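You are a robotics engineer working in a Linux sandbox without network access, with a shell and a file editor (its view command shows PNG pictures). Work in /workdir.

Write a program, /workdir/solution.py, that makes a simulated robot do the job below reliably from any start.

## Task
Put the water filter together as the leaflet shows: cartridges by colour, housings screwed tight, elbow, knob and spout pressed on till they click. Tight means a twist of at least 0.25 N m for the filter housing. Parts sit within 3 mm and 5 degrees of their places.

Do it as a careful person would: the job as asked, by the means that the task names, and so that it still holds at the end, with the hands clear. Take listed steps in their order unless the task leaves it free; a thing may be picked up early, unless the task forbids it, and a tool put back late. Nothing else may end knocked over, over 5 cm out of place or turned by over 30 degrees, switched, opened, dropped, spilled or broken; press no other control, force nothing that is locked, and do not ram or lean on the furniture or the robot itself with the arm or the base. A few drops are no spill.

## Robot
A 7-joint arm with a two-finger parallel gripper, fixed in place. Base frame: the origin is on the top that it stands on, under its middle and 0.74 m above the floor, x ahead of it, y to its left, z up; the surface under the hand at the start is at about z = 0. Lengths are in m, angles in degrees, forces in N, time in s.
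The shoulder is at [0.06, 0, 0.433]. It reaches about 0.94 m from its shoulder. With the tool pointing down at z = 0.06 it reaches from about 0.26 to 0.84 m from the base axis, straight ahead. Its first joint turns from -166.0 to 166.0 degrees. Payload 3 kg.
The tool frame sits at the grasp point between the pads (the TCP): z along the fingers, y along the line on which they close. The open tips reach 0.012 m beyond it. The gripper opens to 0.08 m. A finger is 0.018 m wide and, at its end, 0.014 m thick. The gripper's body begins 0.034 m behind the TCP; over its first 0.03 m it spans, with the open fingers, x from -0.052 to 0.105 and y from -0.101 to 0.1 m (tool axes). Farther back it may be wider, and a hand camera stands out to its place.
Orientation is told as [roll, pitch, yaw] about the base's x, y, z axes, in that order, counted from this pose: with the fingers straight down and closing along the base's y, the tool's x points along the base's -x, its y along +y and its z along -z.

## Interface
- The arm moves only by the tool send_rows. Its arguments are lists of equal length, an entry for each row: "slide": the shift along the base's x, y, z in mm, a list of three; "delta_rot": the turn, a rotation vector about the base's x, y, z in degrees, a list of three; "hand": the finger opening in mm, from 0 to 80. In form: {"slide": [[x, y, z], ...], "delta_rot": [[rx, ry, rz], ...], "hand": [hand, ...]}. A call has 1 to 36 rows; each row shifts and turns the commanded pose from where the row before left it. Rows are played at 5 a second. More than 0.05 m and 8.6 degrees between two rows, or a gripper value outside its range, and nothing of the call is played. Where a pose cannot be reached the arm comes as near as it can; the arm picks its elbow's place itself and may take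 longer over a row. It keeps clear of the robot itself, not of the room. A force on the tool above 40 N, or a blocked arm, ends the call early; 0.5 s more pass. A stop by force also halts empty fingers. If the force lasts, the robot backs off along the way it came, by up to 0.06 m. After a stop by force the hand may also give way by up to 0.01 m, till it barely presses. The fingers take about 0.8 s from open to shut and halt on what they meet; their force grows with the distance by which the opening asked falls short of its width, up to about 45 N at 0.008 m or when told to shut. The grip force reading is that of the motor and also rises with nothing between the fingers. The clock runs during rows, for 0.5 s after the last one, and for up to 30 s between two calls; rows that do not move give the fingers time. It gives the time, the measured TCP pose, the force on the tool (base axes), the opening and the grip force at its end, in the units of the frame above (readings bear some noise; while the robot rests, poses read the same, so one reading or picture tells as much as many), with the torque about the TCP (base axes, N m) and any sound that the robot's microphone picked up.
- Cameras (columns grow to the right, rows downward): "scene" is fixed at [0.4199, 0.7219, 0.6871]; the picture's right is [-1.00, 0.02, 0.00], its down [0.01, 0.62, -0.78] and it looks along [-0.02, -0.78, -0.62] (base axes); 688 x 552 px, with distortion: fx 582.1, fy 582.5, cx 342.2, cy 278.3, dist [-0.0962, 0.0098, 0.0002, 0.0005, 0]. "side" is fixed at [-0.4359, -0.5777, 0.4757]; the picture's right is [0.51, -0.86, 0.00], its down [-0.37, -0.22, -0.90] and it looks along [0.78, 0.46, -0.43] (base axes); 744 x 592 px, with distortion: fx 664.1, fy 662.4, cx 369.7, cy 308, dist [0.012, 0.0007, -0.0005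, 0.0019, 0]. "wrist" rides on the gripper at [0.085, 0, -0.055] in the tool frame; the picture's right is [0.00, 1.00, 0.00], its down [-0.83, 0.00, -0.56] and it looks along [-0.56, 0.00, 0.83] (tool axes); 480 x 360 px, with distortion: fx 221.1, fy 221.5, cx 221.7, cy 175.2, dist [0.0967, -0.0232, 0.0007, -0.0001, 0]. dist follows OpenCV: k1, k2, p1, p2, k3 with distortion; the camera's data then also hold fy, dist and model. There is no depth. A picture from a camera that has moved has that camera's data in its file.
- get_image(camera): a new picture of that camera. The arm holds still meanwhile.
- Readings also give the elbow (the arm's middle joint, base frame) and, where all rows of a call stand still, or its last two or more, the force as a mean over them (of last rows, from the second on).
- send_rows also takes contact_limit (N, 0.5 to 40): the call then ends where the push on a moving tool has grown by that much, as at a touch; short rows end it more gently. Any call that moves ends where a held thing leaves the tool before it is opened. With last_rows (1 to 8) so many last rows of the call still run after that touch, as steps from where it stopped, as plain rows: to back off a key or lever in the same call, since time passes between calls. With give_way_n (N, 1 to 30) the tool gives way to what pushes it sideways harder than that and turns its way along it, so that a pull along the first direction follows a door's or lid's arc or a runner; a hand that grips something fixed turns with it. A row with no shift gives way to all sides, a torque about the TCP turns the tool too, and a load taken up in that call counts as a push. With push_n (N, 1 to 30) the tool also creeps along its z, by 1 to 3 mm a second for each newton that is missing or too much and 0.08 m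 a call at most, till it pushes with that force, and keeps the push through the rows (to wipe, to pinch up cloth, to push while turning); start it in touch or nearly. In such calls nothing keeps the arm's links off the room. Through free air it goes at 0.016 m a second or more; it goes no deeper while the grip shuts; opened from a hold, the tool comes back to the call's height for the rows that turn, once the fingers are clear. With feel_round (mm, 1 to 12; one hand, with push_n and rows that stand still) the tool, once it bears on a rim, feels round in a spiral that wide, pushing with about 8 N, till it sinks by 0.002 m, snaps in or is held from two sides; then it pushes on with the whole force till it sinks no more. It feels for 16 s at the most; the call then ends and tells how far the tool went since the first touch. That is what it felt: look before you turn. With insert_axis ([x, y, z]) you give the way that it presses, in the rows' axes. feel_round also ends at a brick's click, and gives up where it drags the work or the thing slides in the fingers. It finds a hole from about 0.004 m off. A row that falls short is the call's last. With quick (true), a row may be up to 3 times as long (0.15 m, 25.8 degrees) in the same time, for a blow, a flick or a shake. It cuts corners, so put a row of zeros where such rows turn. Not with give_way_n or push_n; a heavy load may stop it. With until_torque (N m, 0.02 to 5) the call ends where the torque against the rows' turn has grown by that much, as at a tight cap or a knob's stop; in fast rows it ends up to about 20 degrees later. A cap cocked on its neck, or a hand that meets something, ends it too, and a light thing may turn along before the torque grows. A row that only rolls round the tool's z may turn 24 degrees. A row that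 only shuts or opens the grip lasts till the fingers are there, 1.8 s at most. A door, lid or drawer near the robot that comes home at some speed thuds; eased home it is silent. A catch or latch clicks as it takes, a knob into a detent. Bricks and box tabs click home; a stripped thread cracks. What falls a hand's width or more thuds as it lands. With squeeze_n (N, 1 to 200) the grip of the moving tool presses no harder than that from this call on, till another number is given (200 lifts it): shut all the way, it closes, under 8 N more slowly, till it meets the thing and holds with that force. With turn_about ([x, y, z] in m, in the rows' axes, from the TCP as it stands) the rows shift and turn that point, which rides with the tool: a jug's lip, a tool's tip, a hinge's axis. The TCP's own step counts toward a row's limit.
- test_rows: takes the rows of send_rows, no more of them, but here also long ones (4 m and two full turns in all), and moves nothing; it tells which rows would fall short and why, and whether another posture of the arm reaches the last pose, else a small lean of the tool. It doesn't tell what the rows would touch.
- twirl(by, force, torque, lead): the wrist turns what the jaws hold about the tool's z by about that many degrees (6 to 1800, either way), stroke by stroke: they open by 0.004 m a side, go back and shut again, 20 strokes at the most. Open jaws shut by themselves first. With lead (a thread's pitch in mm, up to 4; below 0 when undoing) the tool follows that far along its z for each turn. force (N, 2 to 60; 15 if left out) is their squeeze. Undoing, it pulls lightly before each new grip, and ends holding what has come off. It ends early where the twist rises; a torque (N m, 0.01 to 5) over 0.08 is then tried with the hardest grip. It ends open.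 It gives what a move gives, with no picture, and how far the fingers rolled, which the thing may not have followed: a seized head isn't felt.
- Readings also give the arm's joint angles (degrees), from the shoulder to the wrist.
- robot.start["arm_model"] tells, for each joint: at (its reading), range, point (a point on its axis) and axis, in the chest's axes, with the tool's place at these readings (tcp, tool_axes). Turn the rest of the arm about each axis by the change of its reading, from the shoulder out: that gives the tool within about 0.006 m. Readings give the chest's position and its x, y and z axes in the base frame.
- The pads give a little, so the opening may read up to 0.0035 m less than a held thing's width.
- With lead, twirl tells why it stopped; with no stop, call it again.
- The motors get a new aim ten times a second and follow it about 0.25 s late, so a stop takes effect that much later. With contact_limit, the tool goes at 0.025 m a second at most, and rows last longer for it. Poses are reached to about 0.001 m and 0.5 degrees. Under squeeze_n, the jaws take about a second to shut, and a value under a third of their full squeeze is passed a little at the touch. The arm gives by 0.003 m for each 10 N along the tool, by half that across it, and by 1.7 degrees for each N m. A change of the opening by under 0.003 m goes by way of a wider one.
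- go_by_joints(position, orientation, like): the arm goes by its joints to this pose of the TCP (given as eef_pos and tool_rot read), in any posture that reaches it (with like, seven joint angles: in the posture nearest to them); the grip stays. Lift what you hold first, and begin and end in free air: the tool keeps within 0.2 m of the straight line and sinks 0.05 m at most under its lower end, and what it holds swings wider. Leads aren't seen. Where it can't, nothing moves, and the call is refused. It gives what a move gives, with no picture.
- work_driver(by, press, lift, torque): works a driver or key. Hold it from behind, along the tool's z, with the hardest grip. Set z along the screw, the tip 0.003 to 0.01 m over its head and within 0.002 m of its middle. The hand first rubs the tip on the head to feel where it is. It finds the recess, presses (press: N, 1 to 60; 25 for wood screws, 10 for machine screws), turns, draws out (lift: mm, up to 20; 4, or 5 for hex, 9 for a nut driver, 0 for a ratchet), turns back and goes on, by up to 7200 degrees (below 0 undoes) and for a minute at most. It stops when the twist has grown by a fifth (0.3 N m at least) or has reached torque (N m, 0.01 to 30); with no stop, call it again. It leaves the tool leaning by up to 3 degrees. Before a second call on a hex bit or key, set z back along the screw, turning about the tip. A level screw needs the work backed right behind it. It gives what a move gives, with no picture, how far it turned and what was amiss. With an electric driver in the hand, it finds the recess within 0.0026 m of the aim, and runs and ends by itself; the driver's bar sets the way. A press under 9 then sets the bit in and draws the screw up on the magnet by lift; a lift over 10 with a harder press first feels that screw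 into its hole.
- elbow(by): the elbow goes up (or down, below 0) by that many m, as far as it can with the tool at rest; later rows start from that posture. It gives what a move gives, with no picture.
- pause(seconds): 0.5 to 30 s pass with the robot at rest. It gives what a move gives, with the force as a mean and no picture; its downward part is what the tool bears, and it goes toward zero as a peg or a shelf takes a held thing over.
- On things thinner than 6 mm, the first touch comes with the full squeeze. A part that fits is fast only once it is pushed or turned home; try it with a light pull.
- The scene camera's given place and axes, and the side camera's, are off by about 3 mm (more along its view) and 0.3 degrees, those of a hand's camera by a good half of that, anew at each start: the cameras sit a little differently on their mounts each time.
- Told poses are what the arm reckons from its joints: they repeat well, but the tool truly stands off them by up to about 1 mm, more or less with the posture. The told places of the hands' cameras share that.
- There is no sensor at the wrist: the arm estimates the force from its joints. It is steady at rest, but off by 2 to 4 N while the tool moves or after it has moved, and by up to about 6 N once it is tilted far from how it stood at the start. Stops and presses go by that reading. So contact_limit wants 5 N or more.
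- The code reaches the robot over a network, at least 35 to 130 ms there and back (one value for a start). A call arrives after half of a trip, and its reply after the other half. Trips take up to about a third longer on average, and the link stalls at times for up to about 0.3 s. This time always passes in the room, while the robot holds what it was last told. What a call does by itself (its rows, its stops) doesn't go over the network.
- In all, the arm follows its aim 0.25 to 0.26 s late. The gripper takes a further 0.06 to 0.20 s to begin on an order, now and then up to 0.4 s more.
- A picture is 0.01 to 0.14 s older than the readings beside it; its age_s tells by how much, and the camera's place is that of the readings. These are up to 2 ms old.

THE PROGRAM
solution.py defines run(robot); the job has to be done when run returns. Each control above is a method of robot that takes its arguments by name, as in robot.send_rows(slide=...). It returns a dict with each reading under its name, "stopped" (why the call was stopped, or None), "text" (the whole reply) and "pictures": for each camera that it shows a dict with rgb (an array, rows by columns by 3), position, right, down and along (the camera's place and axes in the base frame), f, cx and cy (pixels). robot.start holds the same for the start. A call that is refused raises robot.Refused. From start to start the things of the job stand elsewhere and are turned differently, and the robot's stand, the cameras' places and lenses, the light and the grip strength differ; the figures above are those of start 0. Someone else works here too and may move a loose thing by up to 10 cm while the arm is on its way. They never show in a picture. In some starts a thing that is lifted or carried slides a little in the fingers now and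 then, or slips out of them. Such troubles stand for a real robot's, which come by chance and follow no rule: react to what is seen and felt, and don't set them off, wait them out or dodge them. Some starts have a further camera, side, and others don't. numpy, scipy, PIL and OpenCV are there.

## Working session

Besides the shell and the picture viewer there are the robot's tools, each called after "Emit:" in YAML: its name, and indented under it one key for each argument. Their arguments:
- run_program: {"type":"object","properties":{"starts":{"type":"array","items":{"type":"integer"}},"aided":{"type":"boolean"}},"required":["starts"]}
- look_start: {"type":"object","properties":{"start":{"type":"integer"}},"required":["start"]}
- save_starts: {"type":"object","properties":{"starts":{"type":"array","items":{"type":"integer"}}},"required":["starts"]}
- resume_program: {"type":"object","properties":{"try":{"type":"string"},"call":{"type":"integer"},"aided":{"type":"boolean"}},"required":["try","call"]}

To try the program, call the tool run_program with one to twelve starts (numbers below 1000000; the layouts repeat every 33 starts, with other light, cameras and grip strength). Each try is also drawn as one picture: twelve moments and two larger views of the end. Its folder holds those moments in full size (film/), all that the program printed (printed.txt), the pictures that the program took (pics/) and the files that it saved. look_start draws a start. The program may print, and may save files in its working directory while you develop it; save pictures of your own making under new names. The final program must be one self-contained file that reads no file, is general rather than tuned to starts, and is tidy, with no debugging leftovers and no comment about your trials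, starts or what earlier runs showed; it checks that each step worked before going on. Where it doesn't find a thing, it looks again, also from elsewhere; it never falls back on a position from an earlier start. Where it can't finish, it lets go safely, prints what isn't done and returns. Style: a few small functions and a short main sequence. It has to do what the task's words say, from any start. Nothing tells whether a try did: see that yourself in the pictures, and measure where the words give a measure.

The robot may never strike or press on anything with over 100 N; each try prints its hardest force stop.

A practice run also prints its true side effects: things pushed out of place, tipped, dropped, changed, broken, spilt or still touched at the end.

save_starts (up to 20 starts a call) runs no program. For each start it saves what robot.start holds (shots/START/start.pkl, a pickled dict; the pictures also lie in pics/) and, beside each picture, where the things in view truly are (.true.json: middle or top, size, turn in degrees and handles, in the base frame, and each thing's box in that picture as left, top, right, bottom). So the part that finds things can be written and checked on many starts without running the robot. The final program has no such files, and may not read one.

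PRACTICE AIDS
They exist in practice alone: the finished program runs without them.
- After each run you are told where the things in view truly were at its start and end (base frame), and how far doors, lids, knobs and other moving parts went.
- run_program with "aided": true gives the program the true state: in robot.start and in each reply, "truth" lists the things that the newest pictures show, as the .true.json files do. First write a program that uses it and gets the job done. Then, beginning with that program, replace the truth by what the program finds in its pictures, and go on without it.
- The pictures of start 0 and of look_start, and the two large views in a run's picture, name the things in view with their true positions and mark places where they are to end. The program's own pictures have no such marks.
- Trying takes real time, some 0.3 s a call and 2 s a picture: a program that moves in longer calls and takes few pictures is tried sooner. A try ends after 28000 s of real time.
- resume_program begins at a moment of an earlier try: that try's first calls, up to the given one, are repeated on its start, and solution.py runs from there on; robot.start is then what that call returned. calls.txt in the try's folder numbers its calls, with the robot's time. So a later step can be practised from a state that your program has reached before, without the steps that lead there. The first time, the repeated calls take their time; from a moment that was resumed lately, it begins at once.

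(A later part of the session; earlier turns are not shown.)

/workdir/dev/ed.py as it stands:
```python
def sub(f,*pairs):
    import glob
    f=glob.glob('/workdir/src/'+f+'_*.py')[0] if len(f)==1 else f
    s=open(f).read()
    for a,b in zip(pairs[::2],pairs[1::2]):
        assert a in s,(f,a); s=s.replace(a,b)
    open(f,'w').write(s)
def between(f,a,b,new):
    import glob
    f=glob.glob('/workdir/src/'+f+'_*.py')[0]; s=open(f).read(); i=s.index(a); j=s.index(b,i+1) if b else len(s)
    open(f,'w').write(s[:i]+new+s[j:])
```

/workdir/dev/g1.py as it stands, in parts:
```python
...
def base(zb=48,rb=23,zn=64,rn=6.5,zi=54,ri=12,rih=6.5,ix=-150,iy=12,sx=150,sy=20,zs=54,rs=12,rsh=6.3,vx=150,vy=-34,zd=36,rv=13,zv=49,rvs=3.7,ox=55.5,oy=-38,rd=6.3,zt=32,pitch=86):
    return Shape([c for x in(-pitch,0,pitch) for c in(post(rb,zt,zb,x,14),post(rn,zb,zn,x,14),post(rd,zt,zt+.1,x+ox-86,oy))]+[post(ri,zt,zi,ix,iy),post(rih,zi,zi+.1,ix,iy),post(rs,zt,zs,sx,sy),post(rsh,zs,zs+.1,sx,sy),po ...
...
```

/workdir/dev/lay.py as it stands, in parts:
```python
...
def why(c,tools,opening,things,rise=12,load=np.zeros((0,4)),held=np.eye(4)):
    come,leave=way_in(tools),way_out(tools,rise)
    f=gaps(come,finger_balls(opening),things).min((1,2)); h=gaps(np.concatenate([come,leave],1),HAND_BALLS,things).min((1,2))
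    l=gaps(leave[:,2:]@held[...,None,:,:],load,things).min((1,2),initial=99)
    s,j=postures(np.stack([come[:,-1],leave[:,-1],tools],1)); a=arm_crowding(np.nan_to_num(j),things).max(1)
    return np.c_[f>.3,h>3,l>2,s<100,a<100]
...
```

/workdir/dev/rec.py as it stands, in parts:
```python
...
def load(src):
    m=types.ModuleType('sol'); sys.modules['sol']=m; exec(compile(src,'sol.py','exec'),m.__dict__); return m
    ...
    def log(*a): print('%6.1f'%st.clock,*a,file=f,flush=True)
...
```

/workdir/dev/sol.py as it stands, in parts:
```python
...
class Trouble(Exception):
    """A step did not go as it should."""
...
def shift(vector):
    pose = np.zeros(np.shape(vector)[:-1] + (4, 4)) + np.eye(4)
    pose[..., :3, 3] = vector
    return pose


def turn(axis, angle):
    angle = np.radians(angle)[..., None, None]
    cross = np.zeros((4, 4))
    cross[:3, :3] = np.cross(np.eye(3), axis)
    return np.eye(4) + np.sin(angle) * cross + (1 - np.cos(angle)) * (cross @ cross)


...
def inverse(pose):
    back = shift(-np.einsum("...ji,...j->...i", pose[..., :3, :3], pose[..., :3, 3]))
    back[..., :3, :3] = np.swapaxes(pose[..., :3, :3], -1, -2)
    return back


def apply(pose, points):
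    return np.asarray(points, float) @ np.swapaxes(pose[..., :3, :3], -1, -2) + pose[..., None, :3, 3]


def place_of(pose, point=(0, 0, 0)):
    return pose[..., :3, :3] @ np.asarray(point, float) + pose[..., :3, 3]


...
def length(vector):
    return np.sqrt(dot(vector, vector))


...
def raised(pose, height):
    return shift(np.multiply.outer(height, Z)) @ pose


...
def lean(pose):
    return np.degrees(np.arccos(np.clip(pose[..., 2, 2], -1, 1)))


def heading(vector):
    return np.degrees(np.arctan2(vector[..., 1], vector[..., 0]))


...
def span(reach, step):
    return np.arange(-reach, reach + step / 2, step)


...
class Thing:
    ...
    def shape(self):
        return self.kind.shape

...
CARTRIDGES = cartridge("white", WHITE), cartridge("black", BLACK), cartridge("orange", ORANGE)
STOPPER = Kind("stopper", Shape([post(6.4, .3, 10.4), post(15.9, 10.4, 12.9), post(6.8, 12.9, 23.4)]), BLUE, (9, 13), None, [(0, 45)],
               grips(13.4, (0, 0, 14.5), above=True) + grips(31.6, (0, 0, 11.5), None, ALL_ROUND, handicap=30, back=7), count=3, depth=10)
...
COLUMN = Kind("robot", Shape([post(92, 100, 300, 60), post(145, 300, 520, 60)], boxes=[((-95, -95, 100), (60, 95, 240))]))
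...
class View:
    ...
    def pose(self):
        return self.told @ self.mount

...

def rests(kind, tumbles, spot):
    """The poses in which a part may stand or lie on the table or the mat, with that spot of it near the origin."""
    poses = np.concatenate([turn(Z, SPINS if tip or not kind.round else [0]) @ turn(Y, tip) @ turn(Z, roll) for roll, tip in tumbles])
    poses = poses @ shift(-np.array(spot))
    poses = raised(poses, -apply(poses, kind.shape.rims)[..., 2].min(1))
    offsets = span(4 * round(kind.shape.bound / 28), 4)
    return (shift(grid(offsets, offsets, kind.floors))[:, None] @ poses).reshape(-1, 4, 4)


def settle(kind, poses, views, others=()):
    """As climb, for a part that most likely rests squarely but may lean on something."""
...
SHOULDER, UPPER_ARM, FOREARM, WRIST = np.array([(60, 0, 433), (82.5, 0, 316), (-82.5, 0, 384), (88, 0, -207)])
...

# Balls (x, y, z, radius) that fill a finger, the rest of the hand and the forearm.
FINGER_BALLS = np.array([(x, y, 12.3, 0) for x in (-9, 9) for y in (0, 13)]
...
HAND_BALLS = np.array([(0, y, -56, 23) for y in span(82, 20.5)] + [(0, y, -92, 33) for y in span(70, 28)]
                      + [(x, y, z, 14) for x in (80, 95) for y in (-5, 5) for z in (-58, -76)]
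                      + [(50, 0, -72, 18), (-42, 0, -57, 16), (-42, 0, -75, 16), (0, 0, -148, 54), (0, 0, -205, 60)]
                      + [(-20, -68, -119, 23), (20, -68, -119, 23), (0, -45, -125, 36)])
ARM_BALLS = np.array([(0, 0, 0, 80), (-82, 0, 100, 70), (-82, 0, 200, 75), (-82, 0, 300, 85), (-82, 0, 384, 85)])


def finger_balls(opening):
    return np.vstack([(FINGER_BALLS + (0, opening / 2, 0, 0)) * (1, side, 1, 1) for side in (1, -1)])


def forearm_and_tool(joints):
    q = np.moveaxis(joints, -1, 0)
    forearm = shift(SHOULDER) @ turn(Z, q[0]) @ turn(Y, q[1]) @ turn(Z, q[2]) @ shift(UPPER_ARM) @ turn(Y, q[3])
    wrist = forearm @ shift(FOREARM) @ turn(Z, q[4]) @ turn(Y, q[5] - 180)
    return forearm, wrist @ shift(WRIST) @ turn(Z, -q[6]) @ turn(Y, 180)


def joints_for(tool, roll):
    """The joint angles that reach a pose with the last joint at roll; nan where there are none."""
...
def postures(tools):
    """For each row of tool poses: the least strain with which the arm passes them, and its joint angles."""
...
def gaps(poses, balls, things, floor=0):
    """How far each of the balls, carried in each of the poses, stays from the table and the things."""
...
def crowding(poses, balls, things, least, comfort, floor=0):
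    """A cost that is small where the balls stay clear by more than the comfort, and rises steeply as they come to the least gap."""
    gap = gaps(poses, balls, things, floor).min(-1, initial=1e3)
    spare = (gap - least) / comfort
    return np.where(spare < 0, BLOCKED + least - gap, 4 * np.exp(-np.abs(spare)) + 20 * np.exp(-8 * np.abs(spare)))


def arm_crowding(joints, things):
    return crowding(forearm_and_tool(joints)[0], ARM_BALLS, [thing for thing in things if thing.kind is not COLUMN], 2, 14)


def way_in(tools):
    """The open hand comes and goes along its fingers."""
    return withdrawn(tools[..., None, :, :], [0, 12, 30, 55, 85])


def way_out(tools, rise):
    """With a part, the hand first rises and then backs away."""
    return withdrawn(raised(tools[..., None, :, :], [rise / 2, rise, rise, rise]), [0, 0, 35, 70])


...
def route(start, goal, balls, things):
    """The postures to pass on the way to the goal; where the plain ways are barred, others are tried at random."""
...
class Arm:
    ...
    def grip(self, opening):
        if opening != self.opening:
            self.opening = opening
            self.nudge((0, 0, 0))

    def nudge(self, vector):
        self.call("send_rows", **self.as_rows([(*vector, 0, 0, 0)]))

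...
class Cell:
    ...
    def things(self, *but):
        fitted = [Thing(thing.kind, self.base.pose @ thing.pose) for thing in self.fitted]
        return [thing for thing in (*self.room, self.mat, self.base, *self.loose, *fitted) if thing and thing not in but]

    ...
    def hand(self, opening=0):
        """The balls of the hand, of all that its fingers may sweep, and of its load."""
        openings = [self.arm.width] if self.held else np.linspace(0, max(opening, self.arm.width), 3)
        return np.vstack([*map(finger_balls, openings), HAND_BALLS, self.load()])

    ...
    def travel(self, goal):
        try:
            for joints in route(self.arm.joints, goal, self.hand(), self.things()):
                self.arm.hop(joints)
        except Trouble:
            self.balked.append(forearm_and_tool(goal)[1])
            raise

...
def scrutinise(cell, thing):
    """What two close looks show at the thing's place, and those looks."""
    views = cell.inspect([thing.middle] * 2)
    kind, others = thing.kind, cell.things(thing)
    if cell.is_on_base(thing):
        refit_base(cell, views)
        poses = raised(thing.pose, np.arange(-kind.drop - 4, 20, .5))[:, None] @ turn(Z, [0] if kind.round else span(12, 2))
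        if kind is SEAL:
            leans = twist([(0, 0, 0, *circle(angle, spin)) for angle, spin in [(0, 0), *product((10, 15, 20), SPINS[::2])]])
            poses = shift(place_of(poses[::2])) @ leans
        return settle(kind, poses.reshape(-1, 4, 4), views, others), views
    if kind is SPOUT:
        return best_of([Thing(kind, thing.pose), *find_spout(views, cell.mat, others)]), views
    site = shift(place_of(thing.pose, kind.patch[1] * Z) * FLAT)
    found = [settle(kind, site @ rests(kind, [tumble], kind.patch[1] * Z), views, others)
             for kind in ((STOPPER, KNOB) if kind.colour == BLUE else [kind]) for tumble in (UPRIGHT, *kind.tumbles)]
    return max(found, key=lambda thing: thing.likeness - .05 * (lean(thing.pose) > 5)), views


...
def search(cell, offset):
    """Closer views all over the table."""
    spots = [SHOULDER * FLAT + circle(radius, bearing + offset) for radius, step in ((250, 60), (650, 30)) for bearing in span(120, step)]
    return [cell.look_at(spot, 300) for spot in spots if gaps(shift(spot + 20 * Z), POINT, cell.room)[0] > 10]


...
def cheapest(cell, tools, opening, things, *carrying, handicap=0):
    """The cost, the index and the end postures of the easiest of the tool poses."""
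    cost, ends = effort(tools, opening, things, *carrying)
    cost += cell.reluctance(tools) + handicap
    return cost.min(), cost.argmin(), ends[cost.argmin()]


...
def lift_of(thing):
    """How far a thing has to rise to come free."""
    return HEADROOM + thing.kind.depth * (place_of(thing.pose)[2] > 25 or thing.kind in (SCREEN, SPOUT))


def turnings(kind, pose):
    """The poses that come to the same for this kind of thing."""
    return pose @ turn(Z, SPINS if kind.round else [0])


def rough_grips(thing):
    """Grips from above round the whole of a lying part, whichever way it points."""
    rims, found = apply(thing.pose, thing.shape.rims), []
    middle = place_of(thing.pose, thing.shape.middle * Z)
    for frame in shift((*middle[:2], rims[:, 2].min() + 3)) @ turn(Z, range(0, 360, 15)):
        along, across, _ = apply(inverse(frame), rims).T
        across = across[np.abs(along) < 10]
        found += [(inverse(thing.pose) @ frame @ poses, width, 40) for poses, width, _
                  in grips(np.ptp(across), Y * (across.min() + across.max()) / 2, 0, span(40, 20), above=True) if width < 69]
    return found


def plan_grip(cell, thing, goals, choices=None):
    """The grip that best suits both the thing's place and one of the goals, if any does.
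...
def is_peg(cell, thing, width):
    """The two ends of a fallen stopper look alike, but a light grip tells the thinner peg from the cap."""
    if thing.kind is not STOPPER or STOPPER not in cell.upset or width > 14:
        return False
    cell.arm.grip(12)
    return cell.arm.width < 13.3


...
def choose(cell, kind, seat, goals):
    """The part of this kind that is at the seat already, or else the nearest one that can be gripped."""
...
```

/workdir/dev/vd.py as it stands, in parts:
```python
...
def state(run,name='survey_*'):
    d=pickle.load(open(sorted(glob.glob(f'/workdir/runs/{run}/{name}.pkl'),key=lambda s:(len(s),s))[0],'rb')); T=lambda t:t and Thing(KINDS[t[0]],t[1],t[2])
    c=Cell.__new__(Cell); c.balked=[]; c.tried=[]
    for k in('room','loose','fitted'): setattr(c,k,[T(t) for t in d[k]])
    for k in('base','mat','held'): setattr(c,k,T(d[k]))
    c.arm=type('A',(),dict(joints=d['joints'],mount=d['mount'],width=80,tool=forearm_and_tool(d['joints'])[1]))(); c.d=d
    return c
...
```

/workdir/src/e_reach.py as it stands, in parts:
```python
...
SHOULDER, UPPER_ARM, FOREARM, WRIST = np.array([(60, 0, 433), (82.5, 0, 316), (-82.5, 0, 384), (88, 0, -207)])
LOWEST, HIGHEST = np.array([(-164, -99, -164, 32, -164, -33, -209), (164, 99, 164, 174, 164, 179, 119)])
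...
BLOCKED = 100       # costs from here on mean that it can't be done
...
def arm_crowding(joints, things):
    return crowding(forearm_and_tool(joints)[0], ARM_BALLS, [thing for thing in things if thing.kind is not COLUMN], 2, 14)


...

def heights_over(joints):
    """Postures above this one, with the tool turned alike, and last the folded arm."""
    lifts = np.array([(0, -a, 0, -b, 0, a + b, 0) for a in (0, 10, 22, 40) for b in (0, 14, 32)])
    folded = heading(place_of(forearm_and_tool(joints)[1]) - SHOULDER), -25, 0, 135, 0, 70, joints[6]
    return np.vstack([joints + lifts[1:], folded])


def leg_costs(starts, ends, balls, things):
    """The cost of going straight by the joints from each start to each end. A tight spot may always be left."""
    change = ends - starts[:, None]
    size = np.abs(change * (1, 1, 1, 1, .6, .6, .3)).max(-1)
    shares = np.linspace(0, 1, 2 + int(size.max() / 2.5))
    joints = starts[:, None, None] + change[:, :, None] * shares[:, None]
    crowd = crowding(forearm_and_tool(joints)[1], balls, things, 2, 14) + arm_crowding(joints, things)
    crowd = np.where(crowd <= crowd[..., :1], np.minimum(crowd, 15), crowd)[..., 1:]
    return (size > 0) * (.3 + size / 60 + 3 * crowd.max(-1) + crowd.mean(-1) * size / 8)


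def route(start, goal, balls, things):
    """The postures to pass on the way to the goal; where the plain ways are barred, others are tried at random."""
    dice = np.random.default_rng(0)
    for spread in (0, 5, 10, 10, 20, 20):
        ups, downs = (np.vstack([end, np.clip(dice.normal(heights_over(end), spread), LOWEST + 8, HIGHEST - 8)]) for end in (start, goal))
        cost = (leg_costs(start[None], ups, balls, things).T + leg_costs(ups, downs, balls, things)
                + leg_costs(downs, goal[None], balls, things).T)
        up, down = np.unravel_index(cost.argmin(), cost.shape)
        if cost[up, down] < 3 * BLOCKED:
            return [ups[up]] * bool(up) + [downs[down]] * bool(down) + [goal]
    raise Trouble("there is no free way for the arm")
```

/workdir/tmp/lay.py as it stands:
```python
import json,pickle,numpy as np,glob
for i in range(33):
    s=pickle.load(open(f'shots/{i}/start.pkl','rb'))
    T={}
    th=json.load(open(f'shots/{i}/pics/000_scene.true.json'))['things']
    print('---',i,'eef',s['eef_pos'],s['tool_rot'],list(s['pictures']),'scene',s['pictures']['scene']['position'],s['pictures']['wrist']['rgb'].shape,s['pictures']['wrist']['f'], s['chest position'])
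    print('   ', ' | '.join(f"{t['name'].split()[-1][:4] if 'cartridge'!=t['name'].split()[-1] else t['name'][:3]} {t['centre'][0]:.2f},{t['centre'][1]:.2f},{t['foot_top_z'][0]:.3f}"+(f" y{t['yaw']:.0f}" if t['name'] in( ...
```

```bash
cd /workdir/dev; export OMP_NUM_THREADS=1; python3 - <<'E'
import sys,glob,pickle,numpy as np
for f in sorted(glob.glob(f'/workdir/runs/026_start140/w_*.pkl'))[:176]:
    d=pickle.load(open(f,'rb'))
    s=[(np.array(t['centre'])*1000).round() for t in d.get('truth') or () if 'seal' in t['name']]
    if s and int(f[-7:-4])>100: print(f[-7:-4],s[0],end='; ')
E
echo; grep -n "view 16[0-9]\|view 17[0-5]" -A3 ../runs/026_start140/log.txt | cut -c1-150 | grep -v "^--" | grep "view\|go_b\|send" | sed -n 1,60p
```

```text
101 [ 225. -102.   18.]; 102 [ 225. -102.   18.]; 103 [ 225. -102.   18.]; 104 [ 225. -102.   18.]; 105 [ 225. -102.   18.]; 106 [ 225. -102.   18.]; 107 [ 225. -102.   18.]; 108 [ 225. -102.   18.]; 109 [ 225. -102.   18.]; 110 [ 225. -102.   18.]; 111 [ 225. -102.   18.]; 112 [ 225. -102.   18.]; 113 [ 225. -102.   18.]; 114 [ 225. -102.   18.]; 115 [ 225. -102.   18.]; 116 [ 225. -102.   18.]; 117 [ 225. -102.   18.]; 118 [ 225. -102.   18.]; 119 [ 225. -102.   18.]; 120 [ 225. -102.   18.]; 121 [ 225. -102.   18.]; 122 [ 225. -102.   18.]; 123 [ 225. -102.   18.]; 124 [ 225. -102.   18.]; 125 [ 225. -102.   18.]; 126 [ 225. -102.   18.]; 127 [ 225. -102.   18.]; 128 [ 225. -102.   18.]; 129 [ 225. -102.   18.]; 130 [ 225. -102.   18.]; 131 [ 225. -102.   18.]; 132 [ 225. -102.   18.]; 133 [ 225. -102.   18.]; 134 [ 225. -102.   18.]; 135 [ 225. -102.   18.]; 136 [ 225. -102.   18.]; 137 [ 225. -102.   18.]; 138 [ 225. -102.   18.]; 139 [ 225. -102.   18.]; 140 [ 225. -102.   18.]; 141 [ 225. -102.   18.]; 142 [ 225. -102.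   18.]; 143 [ 225. -102.   18.]; 144 [ 225. -102.   18.]; 145 [ 225. -102.   18.]; 146 [ 225. -102.   18.]; 147 [ 225. -102.   18.]; 148 [ 225. -102.   18.]; 149 [ 225. -102.   18.]; 150 [ 225. -102.   18.]; 151 [ 225. -102.   18.]; 152 [ 225. -102.   18.]; 153 [ 225. -102.   18.]; 154 [ 225. -102.   18.]; 155 [ 225. -102.   18.]; 156 [ 225. -102.   18.]; 157 [ 225. -102.   18.]; 158 [ 225. -102.   18.]; 159 [ 225. -102.   18.]; 160 [ 225. -102.   18.]; 161 [ 225. -102.   18.]; 162 [ 225. -102.   18.]; 163 [ 225. -102.   18.]; 164 [ 225. -102.   18.]; 165 [ 225. -102.   18.]; 166 [ 225. -102.   18.]; 167 [ 225. -102.   18.]; 168 [ 225. -102.   18.]; 169 [ 225. -102.   18.]; 170 [ 225. -102.   18.]; 171 [ 225. -102.   18.]; 172 [ 225. -102.   18.]; 173 [ 225. -102.   18.]; 174 [ 259. -111.   15.]; 175 [ 259. -111.   15.]; 176 [ 259. -111.   15.]; 
826: 745.7 #454 view 160
859: 775.9 #483 view 161
936: 853.3 #556 view 162
939- 854.9 #557 send -5.8 -12.4 -70.7 n4 | p 444.7 -45.8 40.2 r -0 11 66 F -1 0 0 w 27.4
940: 854.9 #558 view 163
943- 856.1 #559 send 0.9 -0.0 -6.2 n1 | p 446.1 -45.5 34.0 r -0 11 66 F -2 0 -1 w 27.4
947: 860.0 #563 view 164
950- 860.9 #564 send 0.3 0.1 -4.8 n1 | p 445.7 -46.0 30.0 r 0 13 66 F -1 0 -2 w 27.4
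969: 878.7 #580 view 165
970- 882.0 #581 go_b dq 2 | p 397.6 -25.7 204.0 r 0 9 -20 F -1 -0 -1 w 80.0
971: 882.0 #582 view 166
972- 885.2 #583 go_b dq 2 | p 471.5 1.6 204.0 r -0 9 -120 F -2 -0 -3 w 80.0
973: 885.2 #584 view 167
974- 888.2 #585 go_b dq 2 | p 437.1 -3.9 126.7 r -0 -4 -80 F 0 -1 -2 w 80.0
975: 888.2 #586 view 168
976- 890.4 #587 go_b dq 3 | p 455.1 -35.2 132.7 r 0 9 -140 F -1 -0 -2 w 80.0
977: 890.4 #588 view 169
997: 892.4 #590 view 170
998- 895.1 #591 go_b dq 2 | p 414.0 -17.6 126.3 r 0 -4 -40 F 0 1 -2 w 80.0
999: 895.1 #592 view 171
1016: 910.0 #599 view 172
1017- 911.6 #600 send 10.7 17.6 -56.8 n4 | p 438.3 -52.5 38.8 r 0 -20 58 F -0 -1 -2 w 37.7
1018: 911.6 #601 view 173
1019- 913.5 #602 send 5.2 6.2 -22.5 n6 | p 444.8 -47.4 17.2 r 0 -20 58 F -1 -0 -1 w 37.7
1020- 914.6 #603 send 0.0 0.0 0.0 n1 | p 444.7 -47.4 17.1 r -0 -20 58 F -1 -0 -2 w 26.9
1021- 915.4 #604 send 0.0 0.0 12.0 n1 | p 444.4 -47.2 28.6 r -0 -20 58 F -1 -0 -1 w 26.9
1029: 927.5 #612 view 174
1032- 929.1 #613 send 0.0 58.5 -38.0 n4 | p 538.7 -225.5 50.0 r -0 47 -90 F 0 -1 -1 w 26.9
1033: 929.1 #614 view 175
1036- 930.2 #615 send -0.1 -0.1 -14.1 n2 | p 538.3 -224.4 35.8 r -0 54 -90 F -0 -1 -2 w 26.9
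```

```bash
cd /workdir/runs; sed -n 1021,1031p 026_start140/log.txt | cut -c1-200; grep -h "leant\|rammed\|brush" 02[3-6]*/log.txt | cut -c1-230 | head
```

```text
 915.4 #604 send 0.0 0.0 12.0 n1 | p 444.4 -47.2 28.6 r -0 -20 58 F -1 -0 -1 w 26.9
 917.1 #605 send -12.7 -20.9 66.1 n6 | p 432.3 -68.4 94.5 r -0 -20 59 F -1 0 -3 w 26.9
 917.1 >> pick  <knob 444.7 -44.3 19.7 lean 0.0 yaw 48.5 L0.68> 2.4 -0.4 3.4 lean 20.0 yaw -10.0 27 -62.1 34.4 34.5 157.3 -11.9 -6.6 -79.0  ->  (1s)
 920.6 #606 go_b dq 2 | p 463.0 -188.0 261.0 r -7 -4 8 F -1 0 -2 w 26.9
 922.6 #607 go_b dq 0 | p 440.7 -134.6 509.4 r 8 -15 -46 F -2 -1 -2 w 26.9
 924.2 #608 go_b dq 2 | p 514.5 -199.2 417.4 r 8 8 -57 F -1 0 -1 w 26.9
 925.9 #609 go_b dq 1 | p 552.8 -258.1 268.3 r 6 31 -71 F -0 -0 0 w 26.9
 927.5 #610 go_b dq 2 | p 538.3 -283.7 87.8 r -0 54 -90 F -2 -1 -1 w 26.9
 927.5 #612 view 174
 927.5 >> refit_held   ->  (0s)
 927.5    held -7.8 1.7 1.5 lean 540.0 -287.0 80.6 lean 97.3 yaw -91.3
 769.7 #503 send 31.7 -28.2 -42.0 n3 | p 397.1 376.4 51.2 r -0 45 138 F 0 -0 -1 w 42.9 the forearm leant on something, up to 28 N stopped in row 3: the arm was blocked (forearm on something outside); 
 770.5 #504 send 0.0 0.0 0.0 n1 | p 397.1 376.4 51.2 r -0 45 138 F 0 -0 -1 w 42.9 the forearm leant on something, up to 14 N
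 774.5 #505 send -44.5 39.2 59.5 n17 | p 352.1 415.1 109.9 r 0 45 138 F 1 1 -3 w 42.9 the forearm leant on something, up to 13 N
 800.7 #481 send -3.9 1.2 -24.4 n7 | p 287.0 42.1 30.3 r 1 9 -18 F -1 -1 0 w 38.5 the forearm leant on something, up to 44 N hardest press of base, trunk or arm so far: 43 N stopped in row 7: the arm was blocked (forearm on someth
 801.4 #482 send 0.0 0.0 0.0 n1 | p 287.1 42.1 30.3 r 1 9 -18 F -1 -1 1 w 38.5 the forearm leant on something, up to 11 N hardest press of base, trunk or arm so far: 43 N
 803.6 #483 send 6.0 -2.5 39.5 n8 | p 292.6 39.1 69.3 r 1 10 -18 F 0 0 -1 w 38.5 the forearm leant on something, up to 10 N hardest press of base, trunk or arm so far: 43 N
1649.9 #1040 send 7.7 -3.3 -22.9 n7 | p 381.0 -328.4 19.3 r 0 -20 -25 F -0 0 -0 w 42.5 the forearm leant on something, up to 6 N
```

```bash
cd /workdir/dev; export OMP_NUM_THREADS=1; grep -B12 "#481 send" ../runs/026_start138/log.txt | grep "plan_grip\|go_b" | cut -c1-220 | tail -3;  grep -B12 "#1040 send" ../runs/026_start141/log.txt | grep "plan_grip\|go_b" | cut -c1-220 | tail -3
cat > q31.py <<'E'
from vd import *
def T(p,r):
    t=shift(np.array(p,float)); t[:3,:3]=Rotation.from_euler('xyz',r,degrees=True).as_matrix()*(-1,1,-1); return t
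def near(c,J,label):
    f,t=forearm_and_tool(J)
    for th in c.things():
        if th.kind is COLUMN: continue
        g=gaps(f,ARM_BALLS,[th],-999); h=gaps(t,HAND_BALLS,[th],-999)
        if min(g.min(),h.min())<40: print(label,th.kind.name,place_of(th.pose).round(),'arm',g.round(),'hand',h.min().round(),HAND_BALLS[h.argmin()])
    print(' wrist',place_of(f,(-82,0,384)).round(),'elbow',place_of(f).round(),J.round())
if __name__=='__main__':
    for run,nm,p,r,roll in (('026_start135','fit_05',(397.1,376.4,51.2),(0,45,138),-43),('026_start138','fit_01',(287,42.1,30.3),(1,9,-18),None),('026_start141','fit_04',(381,-328.4,19.3),(0,-20,-25),None)):
        c=state(run,nm); t=T(p,r)
        J=joints_for(t,roll) if roll is not None else postures(t[None,None])[1][0,0]
        near(c,J,run)
E
python3 q31.py
```

```text
 792.5 #474 go_b dq 1 | p 363.3 244.0 401.9 r -1 -30 121 F 0 -1 1 w 38.5
 795.2 #475 go_b dq 1 | p 333.5 224.9 326.4 r 48 10 2 F -0 1 2 w 38.5
 797.1 #476 go_b dq 4 | p 295.9 32.7 109.3 r 0 10 -19 F 1 0 1 w 38.5
1637.8 >> plan_grip  <stopper 390.9 -333.1 21.1 lean 45.0 yaw -205.3 L0.59>  -> -6.3 0.0 8.5 lean 65.0 yaw -180.0 31.60 -67.4 33.3 14.2 153.3 -6.4 -23.1 -25.0 (0s)
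1644.8 #1034 go_b dq 3 | p 402.5 -418.9 184.6 r -4 -17 -23 F -2 0 -1 w 42.5
1646.2 #1035 go_b dq 2 | p 355.3 -315.6 99.8 r 0 -20 -25 F -3 -0 -1 w 42.5
026_start135 base [208. 348.   0.] arm [1484. 1420. 1328.  171.  108.] hand 38.0 [  0.  82. -56.  23.]
026_start135 housing [415. 535.   0.] arm [1484. 1420. 1328. 1230. 1157.] hand 7.0 [  0. -70. -92.  33.]
026_start135 stopper [350. 434.   4.] arm [1484. 1420. 1328. 1230. 1157.] hand 22.0 [-42.   0. -57.  16.]
026_start135 black cartridge [219. 357.  48.] arm [1484. 1420. 1328. 1230.   28.] hand 31.0 [  0.  70. -92.  33.]
026_start135 orange cartridge [272. 289.  48.] arm [1484. 1420. 1328. 1230.   49.] hand 24.0 [  0.  82. -56.  23.]
026_start135 stopper [219. 357. 134.] arm [1484. 1420. 1328. 1230.   25.] hand 41.0 [  0.  70. -92.  33.]
 wrist [282. 399. 243.] elbow [ 80. 298. 565.] [ 95.  54. -34. 120. -28.  32. -43.]
026_start138 stand [0. 0. 0.] arm [392. 369. 264. 154.  70.] hand 32.0 [ 95.  -5. -58.  14.]
026_start138 spout [392.  28.  14.] arm [1547. 1431. 1336. 1235. 1159.] hand 26.0 [   0.    0. -148.   54.]
026_start138 knob [277.  28.   8.] arm [1547. 1431. 1336. 1235. 1159.] hand 34.0 [  0.  -20.5 -56.   23. ]
 wrist [233.   3. 245.] elbow [322.  12. 628.] [  3.  39.  -1. 166. -16. -18.  35.]
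026_start141 mat [264. -84.   0.] arm [1494. 1392. 1291.  171.   93.] hand 30.0 [  0.  82. -56.  23.]
026_start141 spout [ 373. -207.   15.] arm [1494. 1392. 1291.   64.   20.] hand 11.0 [  0.  70. -92.  33.]
026_start141 stopper [ 371. -317.   -0.] arm [1494. 1392. 1291. 1184. 1102.] hand 26.0 [  0.   0. -56.  23.]
026_start141 knob [ 228. -310.    0.] arm [1494. 1392. 1291. 1184. 1102.] hand 35.0 [ 95.  -5. -58.  14.]
026_start141 screen [ 281. -307.   -0.] arm [1494. 1392. 1291. 1184. 1102.] hand 5.0 [ 95.  -5. -58.  14.]
 wrist [ 271. -227.  188.] elbow [ 207. -255.  575.] [-64.  50.  13. 141.  -1. -27. -31.]
```

```bash
cd /workdir/dev; export OMP_NUM_THREADS=1; awk '$1>=760 && $1<=801' ../runs/026_start138/log.txt | grep "plan_grip\|scrut" | cut -c1-220 | tail -3; awk '$1>=800 && $1<=830' ../runs/026_start138/log.txt | grep "knob\|spout" | cut -c1-220 | tail -5
cat > q32.py <<'E'
from q31 import *
for run,nm,p,r,roll in (('026_start135','fit_05',(397.1,376.4,51.2),(0,45,138),-43),('026_start138','fit_01',(287,42.1,30.3),(1,9,-18),35),('026_start138','fit_01',(287,42.1,30.3),(1,9,-18),5),('026_start138','fit_01',(287,42.1,30.3),(1,9,-18),65),('026_start141','fit_04',(381,-328.4,19.3),(0,-20,-25),-25)):
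    c=state(run,nm); t=T(p,r); J=joints_for(t,roll); f,_=forearm_and_tool(J); l5=f@shift(FOREARM)@turn(Z,J[4])
    B=np.array([(0,75,0,60),(0,-75,0,60),(0,90,-80,35),(0,-90,-80,35),(0,0,0,60.)])
    print(run,J.round())
    for th in c.things():
        g=gaps(l5,B,[th],-999); g2=gaps(t,np.array([(0,0,-240,60.)]),[th],-999)
        if g.min()<40 or g2.min()<40: print('  ',th.kind.name,place_of(th.pose).round(),g.round(),g2.round())
E
python3 q32.py
```

```text
 772.4 >> scrutinise  <knob 281.2 38.5 8.1 lean 0.0 yaw 6.5 L0.64> -> <knob 280.9 37.4 8.1 lean 0.0 yaw 1.4 L0.62>  (2s)
 784.0 >> scrutinise  <knob 280.9 37.4 8.1 lean 0.0 yaw 1.4 L0.62> -> <knob 281.2 37.5 8.1 lean 0.0 yaw 11.4 L0.63>  (2s)
 784.0 >> plan_grip  <knob 281.2 37.5 8.1 lean 0.0 yaw 11.4 L0.62>  -> 0.5 -0.3 17.7 lean 10.0 yaw -30.0 27 31.3 15.7 -9.0 168.0 65.8 9.8 -25.0 (1s)
 827.0 >> scrutinise  <knob 422.6 231.4 32.1 lean 0.0 yaw -10.2 L0.64> -> <stopper 409.8 247.7 0.5 lean 1.2 yaw -9.4 L0.67>  (2s)
026_start135 [ 95.  54. -34. 120. -28.  32. -43.]
   white cartridge [165. 424.  48.] [  18. 1218. 1234. 1320. 1182.] [1160.]
   black cartridge [219. 357.  48.] [   3. 1218. 1234. 1320.   54.] [1160.]
   stopper [165. 424. 134.] [  18. 1218. 1234. 1320. 1182.] [1160.]
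   stopper [219. 357. 134.] [  -7. 1218. 1234. 1320.   50.] [1160.]
026_start138 [  3.  39.  -1. 166. -16. -18.  35.]
   robot [0. 0. 0.] [-7. 28. 23. 66.  2.] [62.]
026_start138 [ -8.  40.  16. 166.  20. -18.   5.]
   robot [0. 0. 0.] [34. -5. 79. 12.  2.] [62.]
026_start138 [ 15.  42. -18. 162. -49. -21.  65.]
   robot [0. 0. 0.] [-10.  80. -12. 123.  22.] [62.]
026_start141 [-61.  50.  10. 141.  -6. -27. -25.]
   spout [ 373. -207.   15.] [  -9. 1115. 1242. 1216.   53.] [1184.]
```

```bash
cd /workdir/dev; export OMP_NUM_THREADS=1; awk '$1>=890 && $1<=912' ../runs/026_start140/log.txt | grep "spout" | cut -c1-220 | tail -3;  awk '$1>=1000 && $1<=1060' ../runs/026_start140/log.txt | grep "spout" | cut -c1-220 | tail -3
cat > q33.py <<'E'
from q31 import *
c=state('026_start140','fit_01')
sp=[t for t in c.things() if t.kind is SPOUT]; print(P6(sp[0].pose))
a=T((432.3,-68.4,94.5),(0,-20,59)); b=T((463,-188,261),(-7,-4,8)); e=T((440.7,-134.6,509.4),(8,-15,-46))
Ja=joints_for(a,-79)
best=min(np.arange(-200,115,1.),key=lambda r:np.nan_to_num(length(place_of(forearm_and_tool((Ja+joints_for(e,r))/2)[1]-b)),nan=999))
Je=joints_for(e,best); print(Ja,Je,place_of(forearm_and_tool((Ja+Je)/2)[1]))
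B=np.vstack([finger_balls(27),HAND_BALLS,[(0,0,8,14)]])
for s in np.linspace(0,.5,21):
    J=Ja+(Je-Ja)*s; f,t=forearm_and_tool(J); g=gaps(t,B,sp,-999); l5=f@shift(FOREARM)@turn(Z,J[4])
    print('%.2f'%s,place_of(t).round(),g.min().round(),B[g.argmin()],gaps(f,ARM_BALLS,sp,-999).min().round(),gaps(l5,np.array([(0,75,0,60.)]),sp,-999).round())
c=state('026_start138','fit_01');t=T((287,42.1,30.3),(1,9,-18)); J=joints_for(t,-25); f,_=forearm_and_tool(J); l5=f@shift(FOREARM)@turn(Z,J[4])
print(J,[(th.kind.name,gaps(l5,np.array([(0,75,0,60.),(0,90,-80,35),(0,0,0,60)]),[th],-999).round()) for th in c.room[:2]])
E
python3 q33.py
```

```text
 890.4       <spout 417.9 -229.7 13.8 lean 1.8 yaw 89.5 L0.54>
1032.2 TROUBLE the spout is not where it was
1048.2 >> scrutinise  <spout 417.9 -229.7 13.8 lean 1.8 yaw 89.5 L0.45> -> <spout 421.2 -228.9 13.1 lean 1.2 yaw 65.3 L0.13>  (1s)
1048.2 >> find_again  <spout 417.9 -229.7 13.8 lean 1.8 yaw 89.5 L0.54> ->  (2s)
[ 418.33 -229.73   13.7    -0.8     1.83   89.69]
[-61.01  34.79  34.16 156.65 -11.9   -6.38 -79.  ] [-36.31 -39.36  14.34 147.36  13.35  54.74  15.  ] [ 462.79 -185.89  264.02]
0.00 [432. -68.  95.] 11.0 [ 50.   0. -72.  18.] 1197.0 [1247.]
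0.03 [433. -77.  99.] 7.0 [ 50.   0. -72.  18.] 1204.0 [1252.]
0.05 [434. -86. 103.] 5.0 [ 50.   0. -72.  18.] 1210.0 [1257.]
0.08 [436. -94. 109.] 3.0 [ 50.   0. -72.  18.] 1217.0 [1262.]
0.10 [ 437. -103.  114.] 3.0 [ 50.   0. -72.  18.] 1224.0 [1267.]
0.12 [ 439. -110.  121.] 3.0 [ 50.   0. -72.  18.] 1232.0 [1273.]
0.15 [ 440. -118.  127.] 4.0 [ 50.   0. -72.  18.] 1239.0 [1279.]
0.18 [ 442. -126.  135.] 7.0 [ 50.   0. -72.  18.] 1247.0 [1286.]
0.20 [ 444. -133.  142.] 11.0 [ 50.   0. -72.  18.] 1256.0 [1292.]
0.23 [ 445. -139.  150.] 10.0 [ 0.  0.  8. 14.] 1264.0 [1300.]
0.25 [ 447. -146.  159.] 10.0 [ 0.  0.  8. 14.] 1273.0 [1307.]
0.28 [ 449. -152.  168.] 11.0 [ 0.  0.  8. 14.] 1283.0 [1315.]
0.30 [ 451. -157.  178.] 12.0 [ 0.  0.  8. 14.] 1292.0 [1323.]
0.33 [ 452. -162.  187.] 15.0 [ 0.  0.  8. 14.] 1302.0 [1332.]
0.35 [ 454. -167.  197.] 18.0 [ 0.  0.  8. 14.] 1311.0 [1341.]
0.38 [ 456. -171.  208.] 23.0 [ 0.  0.  8. 14.] 1322.0 [1350.]
0.40 [ 457. -175.  219.] 29.0 [ 0.  0.  8. 14.] 1332.0 [1359.]
0.43 [ 459. -179.  230.] 38.0 [ 0.  0.  8. 14.] 1342.0 [1369.]
0.45 [ 460. -181.  241.] 47.0 [ 0.  0.  8. 14.] 1353.0 [1379.]
0.48 [ 462. -184.  252.] 56.0 [ 0.  0.  8. 14.] 1364.0 [1389.]
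0.50 [ 463. -186.  264.] 1241.0 [ 0.  0.  8. 14.] 1375.0 [1399.]
[-19.16  44.85  31.52 161.77  52.26 -21.81 -25.  ] [('stand', array([138., 242., 108.])), ('robot', array([ 89., 134.,  25.]))]
```

```bash
cd /workdir/dev; export OMP_NUM_THREADS=1; python3 - <<'E'
from ed import *
sub('e','''ARM_BALLS = np.array([(0, 0, 0, 80), (-82, 0, 100, 70), (-82, 0, 200, 75), (-82, 0, 300, 85), (-82, 0, 384, 85)])
''','''ARM_BALLS = np.array([(0, 0, 0, 80), (-82, 0, 100, 70), (-82, 0, 200, 75), (-82, 0, 300, 75)])
WRIST_BALLS = np.array([(0, 0, 0, 72), (0, 75, 0, 62), (0, 88, -80, 40)])
''',
'''# Balls (x, y, z, radius) that fill a finger, the rest of the hand and the forearm.''','''# Balls (x, y, z, radius) that fill a finger, the rest of the hand, the forearm and its turning end.''',
'''    return crowding(forearm_and_tool(joints)[0], ARM_BALLS, [thing for thing in things if thing.kind is not COLUMN], 2, 14)
''','''    forearm, things = forearm_and_tool(joints)[0], [thing for thing in things if thing.kind is not COLUMN]
    return np.maximum(crowding(forearm, ARM_BALLS, things, 2, 14),
                      crowding(forearm @ shift(FOREARM) @ turn(Z, joints[..., 4]), WRIST_BALLS, things, 4, 18))
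''')
sub('f','''        if opening != self.opening:
            self.opening = opening
            self.nudge((0, 0, 0))
''','''        if opening != self.opening:
            self.opening = opening
            self.nudge((0, 0, 0))
            if self.stopped:
                self.nudge((0, 0, 0))
''')
sub('i','return cell.arm.width < 13.3','return cell.arm.width < 13.05')
sub('b','(9, 13), None, [(0, 45)],','(9, 13), None, [(0, 45), (0, 90)],')
sub('vd.py','c.balked=[]; c.tried=[]','c.balked=[]; c.tried=[]; c.upset=set(); c.focus=None')
E
cat > q34.py <<'E'
from p1 import *
c=state('026_start137','fit_05')
t=Thing(STOPPER,shift((223.1,289.8,35.3))@turn(Z,-64.8)@turn(Y,45)); c.loose=[x for x in c.loose if x.kind is not STOPPER]+[t]
print(t.middle,apply(t.pose,t.shape.rims)[:,2].min(),apply(inverse(c.base.pose),[t.middle]))
for name,G in (('own',STOPPER.grips),('rough',rough_grips(t))):
    W=np.vstack([np.c_[why(c,t.pose@p,w+11,c.things(t),lift_of(t),t.shape.balls,inverse(p)),180-lean(t.pose@p)] for p,w,h in G])
    ok=W[:,:5]>0; print(name,len(W),ok.sum(0),[(int(np.delete(ok,k,1).all(1).sum())) for k in range(5)],ok.all(1).sum())
E
python3 q34.py
```

```text
[226.67 282.22  43.68] 30.986648634762055 [[ 89.57 -29.47  44.23]]
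own 3636 [   0    0 1788 2177 1666] [0, 0, 0, 0, 0] 0
rough 120 [ 32   0  84  92 103] [0, 16, 0, 0, 0] 0
```

```bash
cd /workdir/dev; export OMP_NUM_THREADS=1; cat >> q34.py <<'E'
for p,w,h in rough_grips(t):
    tool=t.pose@p[0]; poses=np.concatenate([way_in(tool),way_out(tool,lift_of(t))])
    g={th.kind.name+str(k):gaps(poses,HAND_BALLS,[th]).min() for k,th in enumerate(c.things(t))}
    k=min(g,key=g.get); f=gaps(way_in(tool),finger_balls(w+11),c.things(t)).min()
    if g[k]>-6: print(round(w),(inverse(c.base.pose)@tool)[:3,2],k,g[k].round(1),f.round(1),why(c,tool[None],w+11,c.things(t),22,t.shape.balls,inverse(p)))
E
python3 q34.py
```

```text
[226.67 282.22  43.68] 30.986648634762055 [[ 89.57 -29.47  44.23]]
own 3636 [   0    0 1788 2177 1666] [0, 0, 0, 0, 0] 0
rough 120 [ 32   0  84  92 103] [0, 16, 0, 0, 0] 0
29 [-0.32  0.13 -0.94] orange cartridge18 -3.5 -8.5 [[False False  True False  True]]
27 [-0.27  0.2  -0.94] orange cartridge18 -4.2 -5.6 [[False False  True False  True]]
29 [-0.32  0.13 -0.94] orange cartridge18 -3.5 -8.5 [[False False  True False  True]]
```

```bash
cd /workdir/dev; export OMP_NUM_THREADS=1; cat > q35.py <<'E'
import glob,re,sys,numpy as np
H={}
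for f in glob.glob('/workdir/runs/%s*/log.txt'%sys.argv[1]):
    k=None
    for l in open(f):
        if '>> pick' in l: k=re.search(r'<(\w+)',l).group(1); z=[]
        elif k and 'go_b' in l and '|' in l: z.append(float(l.split('| p')[1].split()[2]))
        elif k and ('view' in l or 'TROUBLE' in l):
            if z: H.setdefault(k,[]).append(max(z))
            k=None
for k,v in H.items(): print(k,len(v),np.percentile(v,[10,50,75,90,100]).round())
E
python3 q35.py 025
cat > q36.py <<'E'
from p1 import *
import time
R=[]
for run in sys.argv[1:]:
  for n in (3,6,7,9,12,13,14):
    try: c=state(run,'fit_%02d'%n)
    except IndexError: continue
    kind,seat=STEPS[n]; goals=turnings(kind,c.base.pose@seat); t=choose(c,kind,seat,goals); plan=plan_grip(c,t,goals)
    if not plan: print(run,n,'nogrip'); continue
    g,w,j=plan; _,k,ends=cheapest(c,(t.pose@g)[None],w+11,c.things(t),lift_of(t),t.shape.balls,inverse(g)); a=ends[1]
    _,k,ends=cheapest(c,goals@g,w+8,c.things(t),kind.depth+12,t.shape.balls,inverse(g)); b=ends[1]
    c.loose.remove(t); c.held=Thing(kind,inverse(g)); c.arm.width=w
    t0=time.process_time(); W=route(a,b,c.hand(),c.things(),*[True]*(route.__code__.co_argcount>4)); dt=time.process_time()-t0
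    J=np.vstack([np.linspace(p,q,60) for p,q in zip([a,*W],W)]); T=forearm_and_tool(J)[1]
    gp=gaps(T,c.hand(),c.things()).min(1)
    R.append((T[:,2,3].max(),gp.min(),gp.min()-min(gp[0],gp[-1]),dt,sum(np.abs((p-q)*(1,1,1,1,1,1,.3)).max() for p,q in zip([a,*W],W))))
print(np.percentile(R,[0,10,50,75,90,100],axis=0).round(1).T)
E
timeout 280 python3 q36.py $(ls ../runs | grep 025_ | head -6) & timeout 280 python3 q36.py $(ls ../runs | grep 025_ | tail -6); wait
```

```text
white 15 [226. 227. 395. 491. 493.]
housing 38 [353. 355. 355. 375. 564.]
base 11 [157. 163. 170. 334. 494.]
seal 36 [134. 282. 347. 458. 514.]
black 13 [226. 354. 365. 469. 494.]
orange 12 [287. 356. 493. 494. 586.]
stopper 40 [251. 304. 475. 494. 497.]
screen 12 [349. 494. 494. 694. 723.]
elbow 21 [150. 324. 494. 681. 759.]
knob 12 [329. 404. 475. 494. 494.]
spout 12 [277. 280. 280. 309. 494.]
025_start104 13 nogrip
025_start108 13 nogrip
[[225.4 227.1 349.  493.4 564.7 721. ]
 [ 14.2  31.2  49.6  57.9  72.7  82. ]
 [-20.9 -12.3   0.    0.    0.    0. ]
 [  0.2   0.3   0.3   0.4   0.6   0.9]
 [ 24.5  30.9  86.7 159.1 201.2 253.8]]
025_start131 12 nogrip
025_start131 13 nogrip
[[226.5 277.3 399.8 493.4 525.7 696.9]
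 [  7.2  29.6  51.4  58.5  72.7  81.8]
 [-26.4  -5.8   0.    0.    0.    0. ]
 [  0.2   0.2   0.3   0.5   0.7   1.3]
 [ 17.9  35.3 110.8 156.  201.7 246.4]]
```

```bash
cd /workdir/dev; export OMP_NUM_THREADS=1; python3 - <<'E'
from ed import *
between('e','def heights_over',None,'''def heights_over(joints):
    """Postures above this one with the tool turned alike, and last the folded arm."""
    tool = forearm_and_tool(joints)[1]
    rises = joints_for(raised(tool, [45, 90, 150, 220]), joints[6])
    lifts = np.array([(0, -a, 0, -b, 0, a + b, 0) for a in (0, 10, 22, 40) for b in (0, 14, 32)])
    folded = heading(place_of(tool) - SHOULDER), -25, 0, 135, 0, 70, joints[6]
    return np.vstack([rises[np.abs(rises - joints).max(1) < 50], joints + lifts[1:], folded])


def leg_costs(starts, ends, balls, things, ceiling):
    """The cost of going straight by the joints from each start to each end. A tight spot may always be left."""
    change = ends - starts[:, None]
    size = np.abs(change * (1, 1, 1, 1, .6, .6, .3)).max(-1)
    shares = np.linspace(0, 1, 2 + int(size.max() / 2.5))
    joints = starts[:, None, None] + change[:, :, None] * shares[:, None]
    tools = forearm_and_tool(joints)[1]
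    crowd = crowding(tools, balls, things, 2, 14) + arm_crowding(joints, things)
    crowd = np.where(crowd <= crowd[..., :1], np.minimum(crowd, 15), crowd)[..., 1:]
    height = np.maximum(tools[..., 2, 3].max(-1) - ceiling, 0)
    return (size > 0) * (.3 + size / 60 + height / 120 + 3 * crowd.max(-1) + crowd.mean(-1) * size / 8)


def route(start, goal, balls, things, ceiling):
    """The postures to pass on the way to the goal, rather below the ceiling. Where the plain ways are tight, others are tried at random."""
    dice, least, best = np.random.default_rng(0), 3 * BLOCKED, None
    for spread in (0, 5, 10, 10, 20, 20):
        ups, downs = (np.vstack([end, np.clip(dice.normal(heights_over(end), spread), LOWEST + 8, HIGHEST - 8)]) for end in (start, goal))
        cost = (leg_costs(start[None], ups, balls, things, ceiling).T + leg_costs(ups, downs, balls, things, ceiling)
                + leg_costs(downs, goal[None], balls, things, ceiling).T)
        up, down = np.unravel_index(cost.argmin(), cost.shape)
        if cost[up, down] < least:
            least, best = cost[up, down], [ups[up]] * bool(up) + [downs[down]] * bool(down) + [goal]
        if least < 20 + 3 * spread:
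            break
    if not best:
        raise Trouble("there is no free way for the arm")
    return best
''')
sub('g','route(self.arm.joints, goal, self.hand(), self.things())','route(self.arm.joints, goal, self.hand(), self.things(), 200 if self.held else 900)')
sub('i','0, span(40, 20), above=True) if width < 69]','0, span(60, 20), above=True) if width < 69]')
sub('d','''def rests(kind, tumbles, spot):''','''def rests(kind, tumbles, spot, reach=0):''','''span(4 * round(kind.shape.bound / 28), 4)''','''span(4 * round(kind.shape.bound / 28) + reach, 4)''')
sub('h','''    site = shift(place_of(thing.pose, kind.patch[1] * Z) * FLAT)
    found = [settle(kind, site @ rests(kind, [tumble], kind.patch[1] * Z), views, others)''','''    site, rolled = shift(place_of(thing.pose, kind.patch[1] * Z) * FLAT), 8 * (lean(thing.pose) > 10)
    found = [settle(kind, site @ rests(kind, [tumble], kind.patch[1] * Z, rolled), views, others)''')
sub('q36.py','*[True]*(route.__code__.co_argcount>4)','200')
E
tail -5 ../src/e_reach.py | head -3; python3 -c "import vd"; timeout 280 python3 q36.py $(ls ../runs | grep 025_ | head -6) & timeout 280 python3 q36.py $(ls ../runs | grep 025_ | tail -6); wait
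```

```text
        if least < 20 + 3 * spread:
            break
    if not best:
025_start104 13 nogrip
025_start108 13 nogrip
[[225.4 227.1 275.5 323.1 357.  493.4]
 [ 14.2  29.3  48.8  58.2  72.7  82. ]
 [-20.9 -17.    0.    0.    0.    0. ]
 [  0.4   0.4   0.5   0.8   1.2   1.5]
 [ 24.5  31.4  79.  137.  170.9 258.7]]
025_start131 12 nogrip
025_start131 13 nogrip
[[226.5 243.  285.5 354.6 399.1 493.4]
 [  7.5  29.6  47.9  55.   63.7  76. ]
 [-34.5 -18.9  -0.2   0.    0.    0. ]
 [  0.3   0.4   0.6   1.    1.3   2.7]
 [ 17.9  35.3  91.2 142.3 174.1 251.5]]
```

```bash
cd /workdir/dev; export OMP_NUM_THREADS=1; (timeout 500 python3 p1.py $(seq 0 2 32) > /tmp/a.txt 2>&1 &); timeout 500 python3 p1.py $(seq 1 2 31) > /tmp/b.txt 2>&1; sleep 15; cat /tmp/a.txt /tmp/b.txt | sort -n | cut -c1-250
```

```text
0 [ 30.  60. -45.] lift 40 2s | bas@40 | base pitch 40 | r349 | cx1 | cx3 (38s)
1 r363 (33s)
2 [-105.   30.    0.] lift 40 13s | base pitch 20 | r328 (47s)
3 [-105.  -30.   37.] lift 40 9s | moved housing 123 lean 0 | base pitch 20 | r359 | sea@45 | elb@40 (43s)
4 r454 | sea@45 | sea@40 (30s)
5 [-30.  15.   7.] lift 40 0s | base pitch 0 | r358 | sea@45 | moved elbow 534 lean 0 | elb@45 (35s)
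6 r404 | elb@45 (32s)
7 [-45.  45.  45.] lift 40 14s | base pitch 10 | r361 | elb@40 (47s)
8 [-30.  45.  22.] lift 40 5s | base pitch 10 | r352 | sto@40 | elb@40 (37s)
9 [-90. 135.   0.] lift 30 4s | moved white cartridge 295 lean 0 | moved black cartridge 286 lean 0 | base pitch 30 | r350 | sea@45 | moved elbow 215 lean 90 | moved elbow 9 lean 45 (40s)
10 [-45.  75.   0.] lift 40 8s | moved stopper 353 lean 0 | base pitch 10 | r348 (41s)
11 [-60.  45.  15.] lift 40 0s | base pitch 10 | r346 | sea@40 | elb@40 (33s)
12 [-45.  45.  38.] lift 30 16s | base pitch 10 | r362 | cx1 | tw 2/1 | elb@50 (51s)
13 [ 15. -15.   0.] lift 40 1s | base pitch 0 | r371 | moved elbow 447 lean 0 (36s)
14 [ 15. -30.   0.] lift 40 1s | base pitch 10 | r346 | sea@40 | moved elbow 126 lean 90 | moved elbow 18 lean 15 (35s)
15 [-45. -45. -38.] lift 40 3s | base pitch 10 | r351 | sea@45 (37s)
16 [-15.  15. -30.] lift 30 1s | base pitch 10 | r360 | moved screen 136 lean 71 | elb@50 (35s)
17 [ 0. 15.  7.] lift 40 1s | base pitch 0 | r348 | elb@40 (32s)
18 [-15.  60.   7.] lift 40 2s | base pitch 0 | r357 | sto@40 | scr@55 | elb@45 (35s)
19 [-15.  60.  22.] lift 40 1s | base pitch 10 | r351 (35s)
20 [  90. -120.   15.] lift 30 3s | base pitch 30 | r344 | sea@40 | sea@40 (35s)
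21 [-15. 120.   7.] lift 40 4s | moved stopper 415 lean 0 | base pitch 30 | r335 | sea@45 (37s)
22 [   0. -105.    0.] lift 40 2s | moved stopper 280 lean 0 | base pitch 20 | r342 (36s)
23 [-120.   90.    7.] lift 15 7s | moved white cartridge 706 lean 0 | moved stopper 273 lean 0 | bas@40 | base pitch 40 | r345 (39s)
24 r357 | elb@40 (32s)
25 r394 | elb@60 (30s)
```

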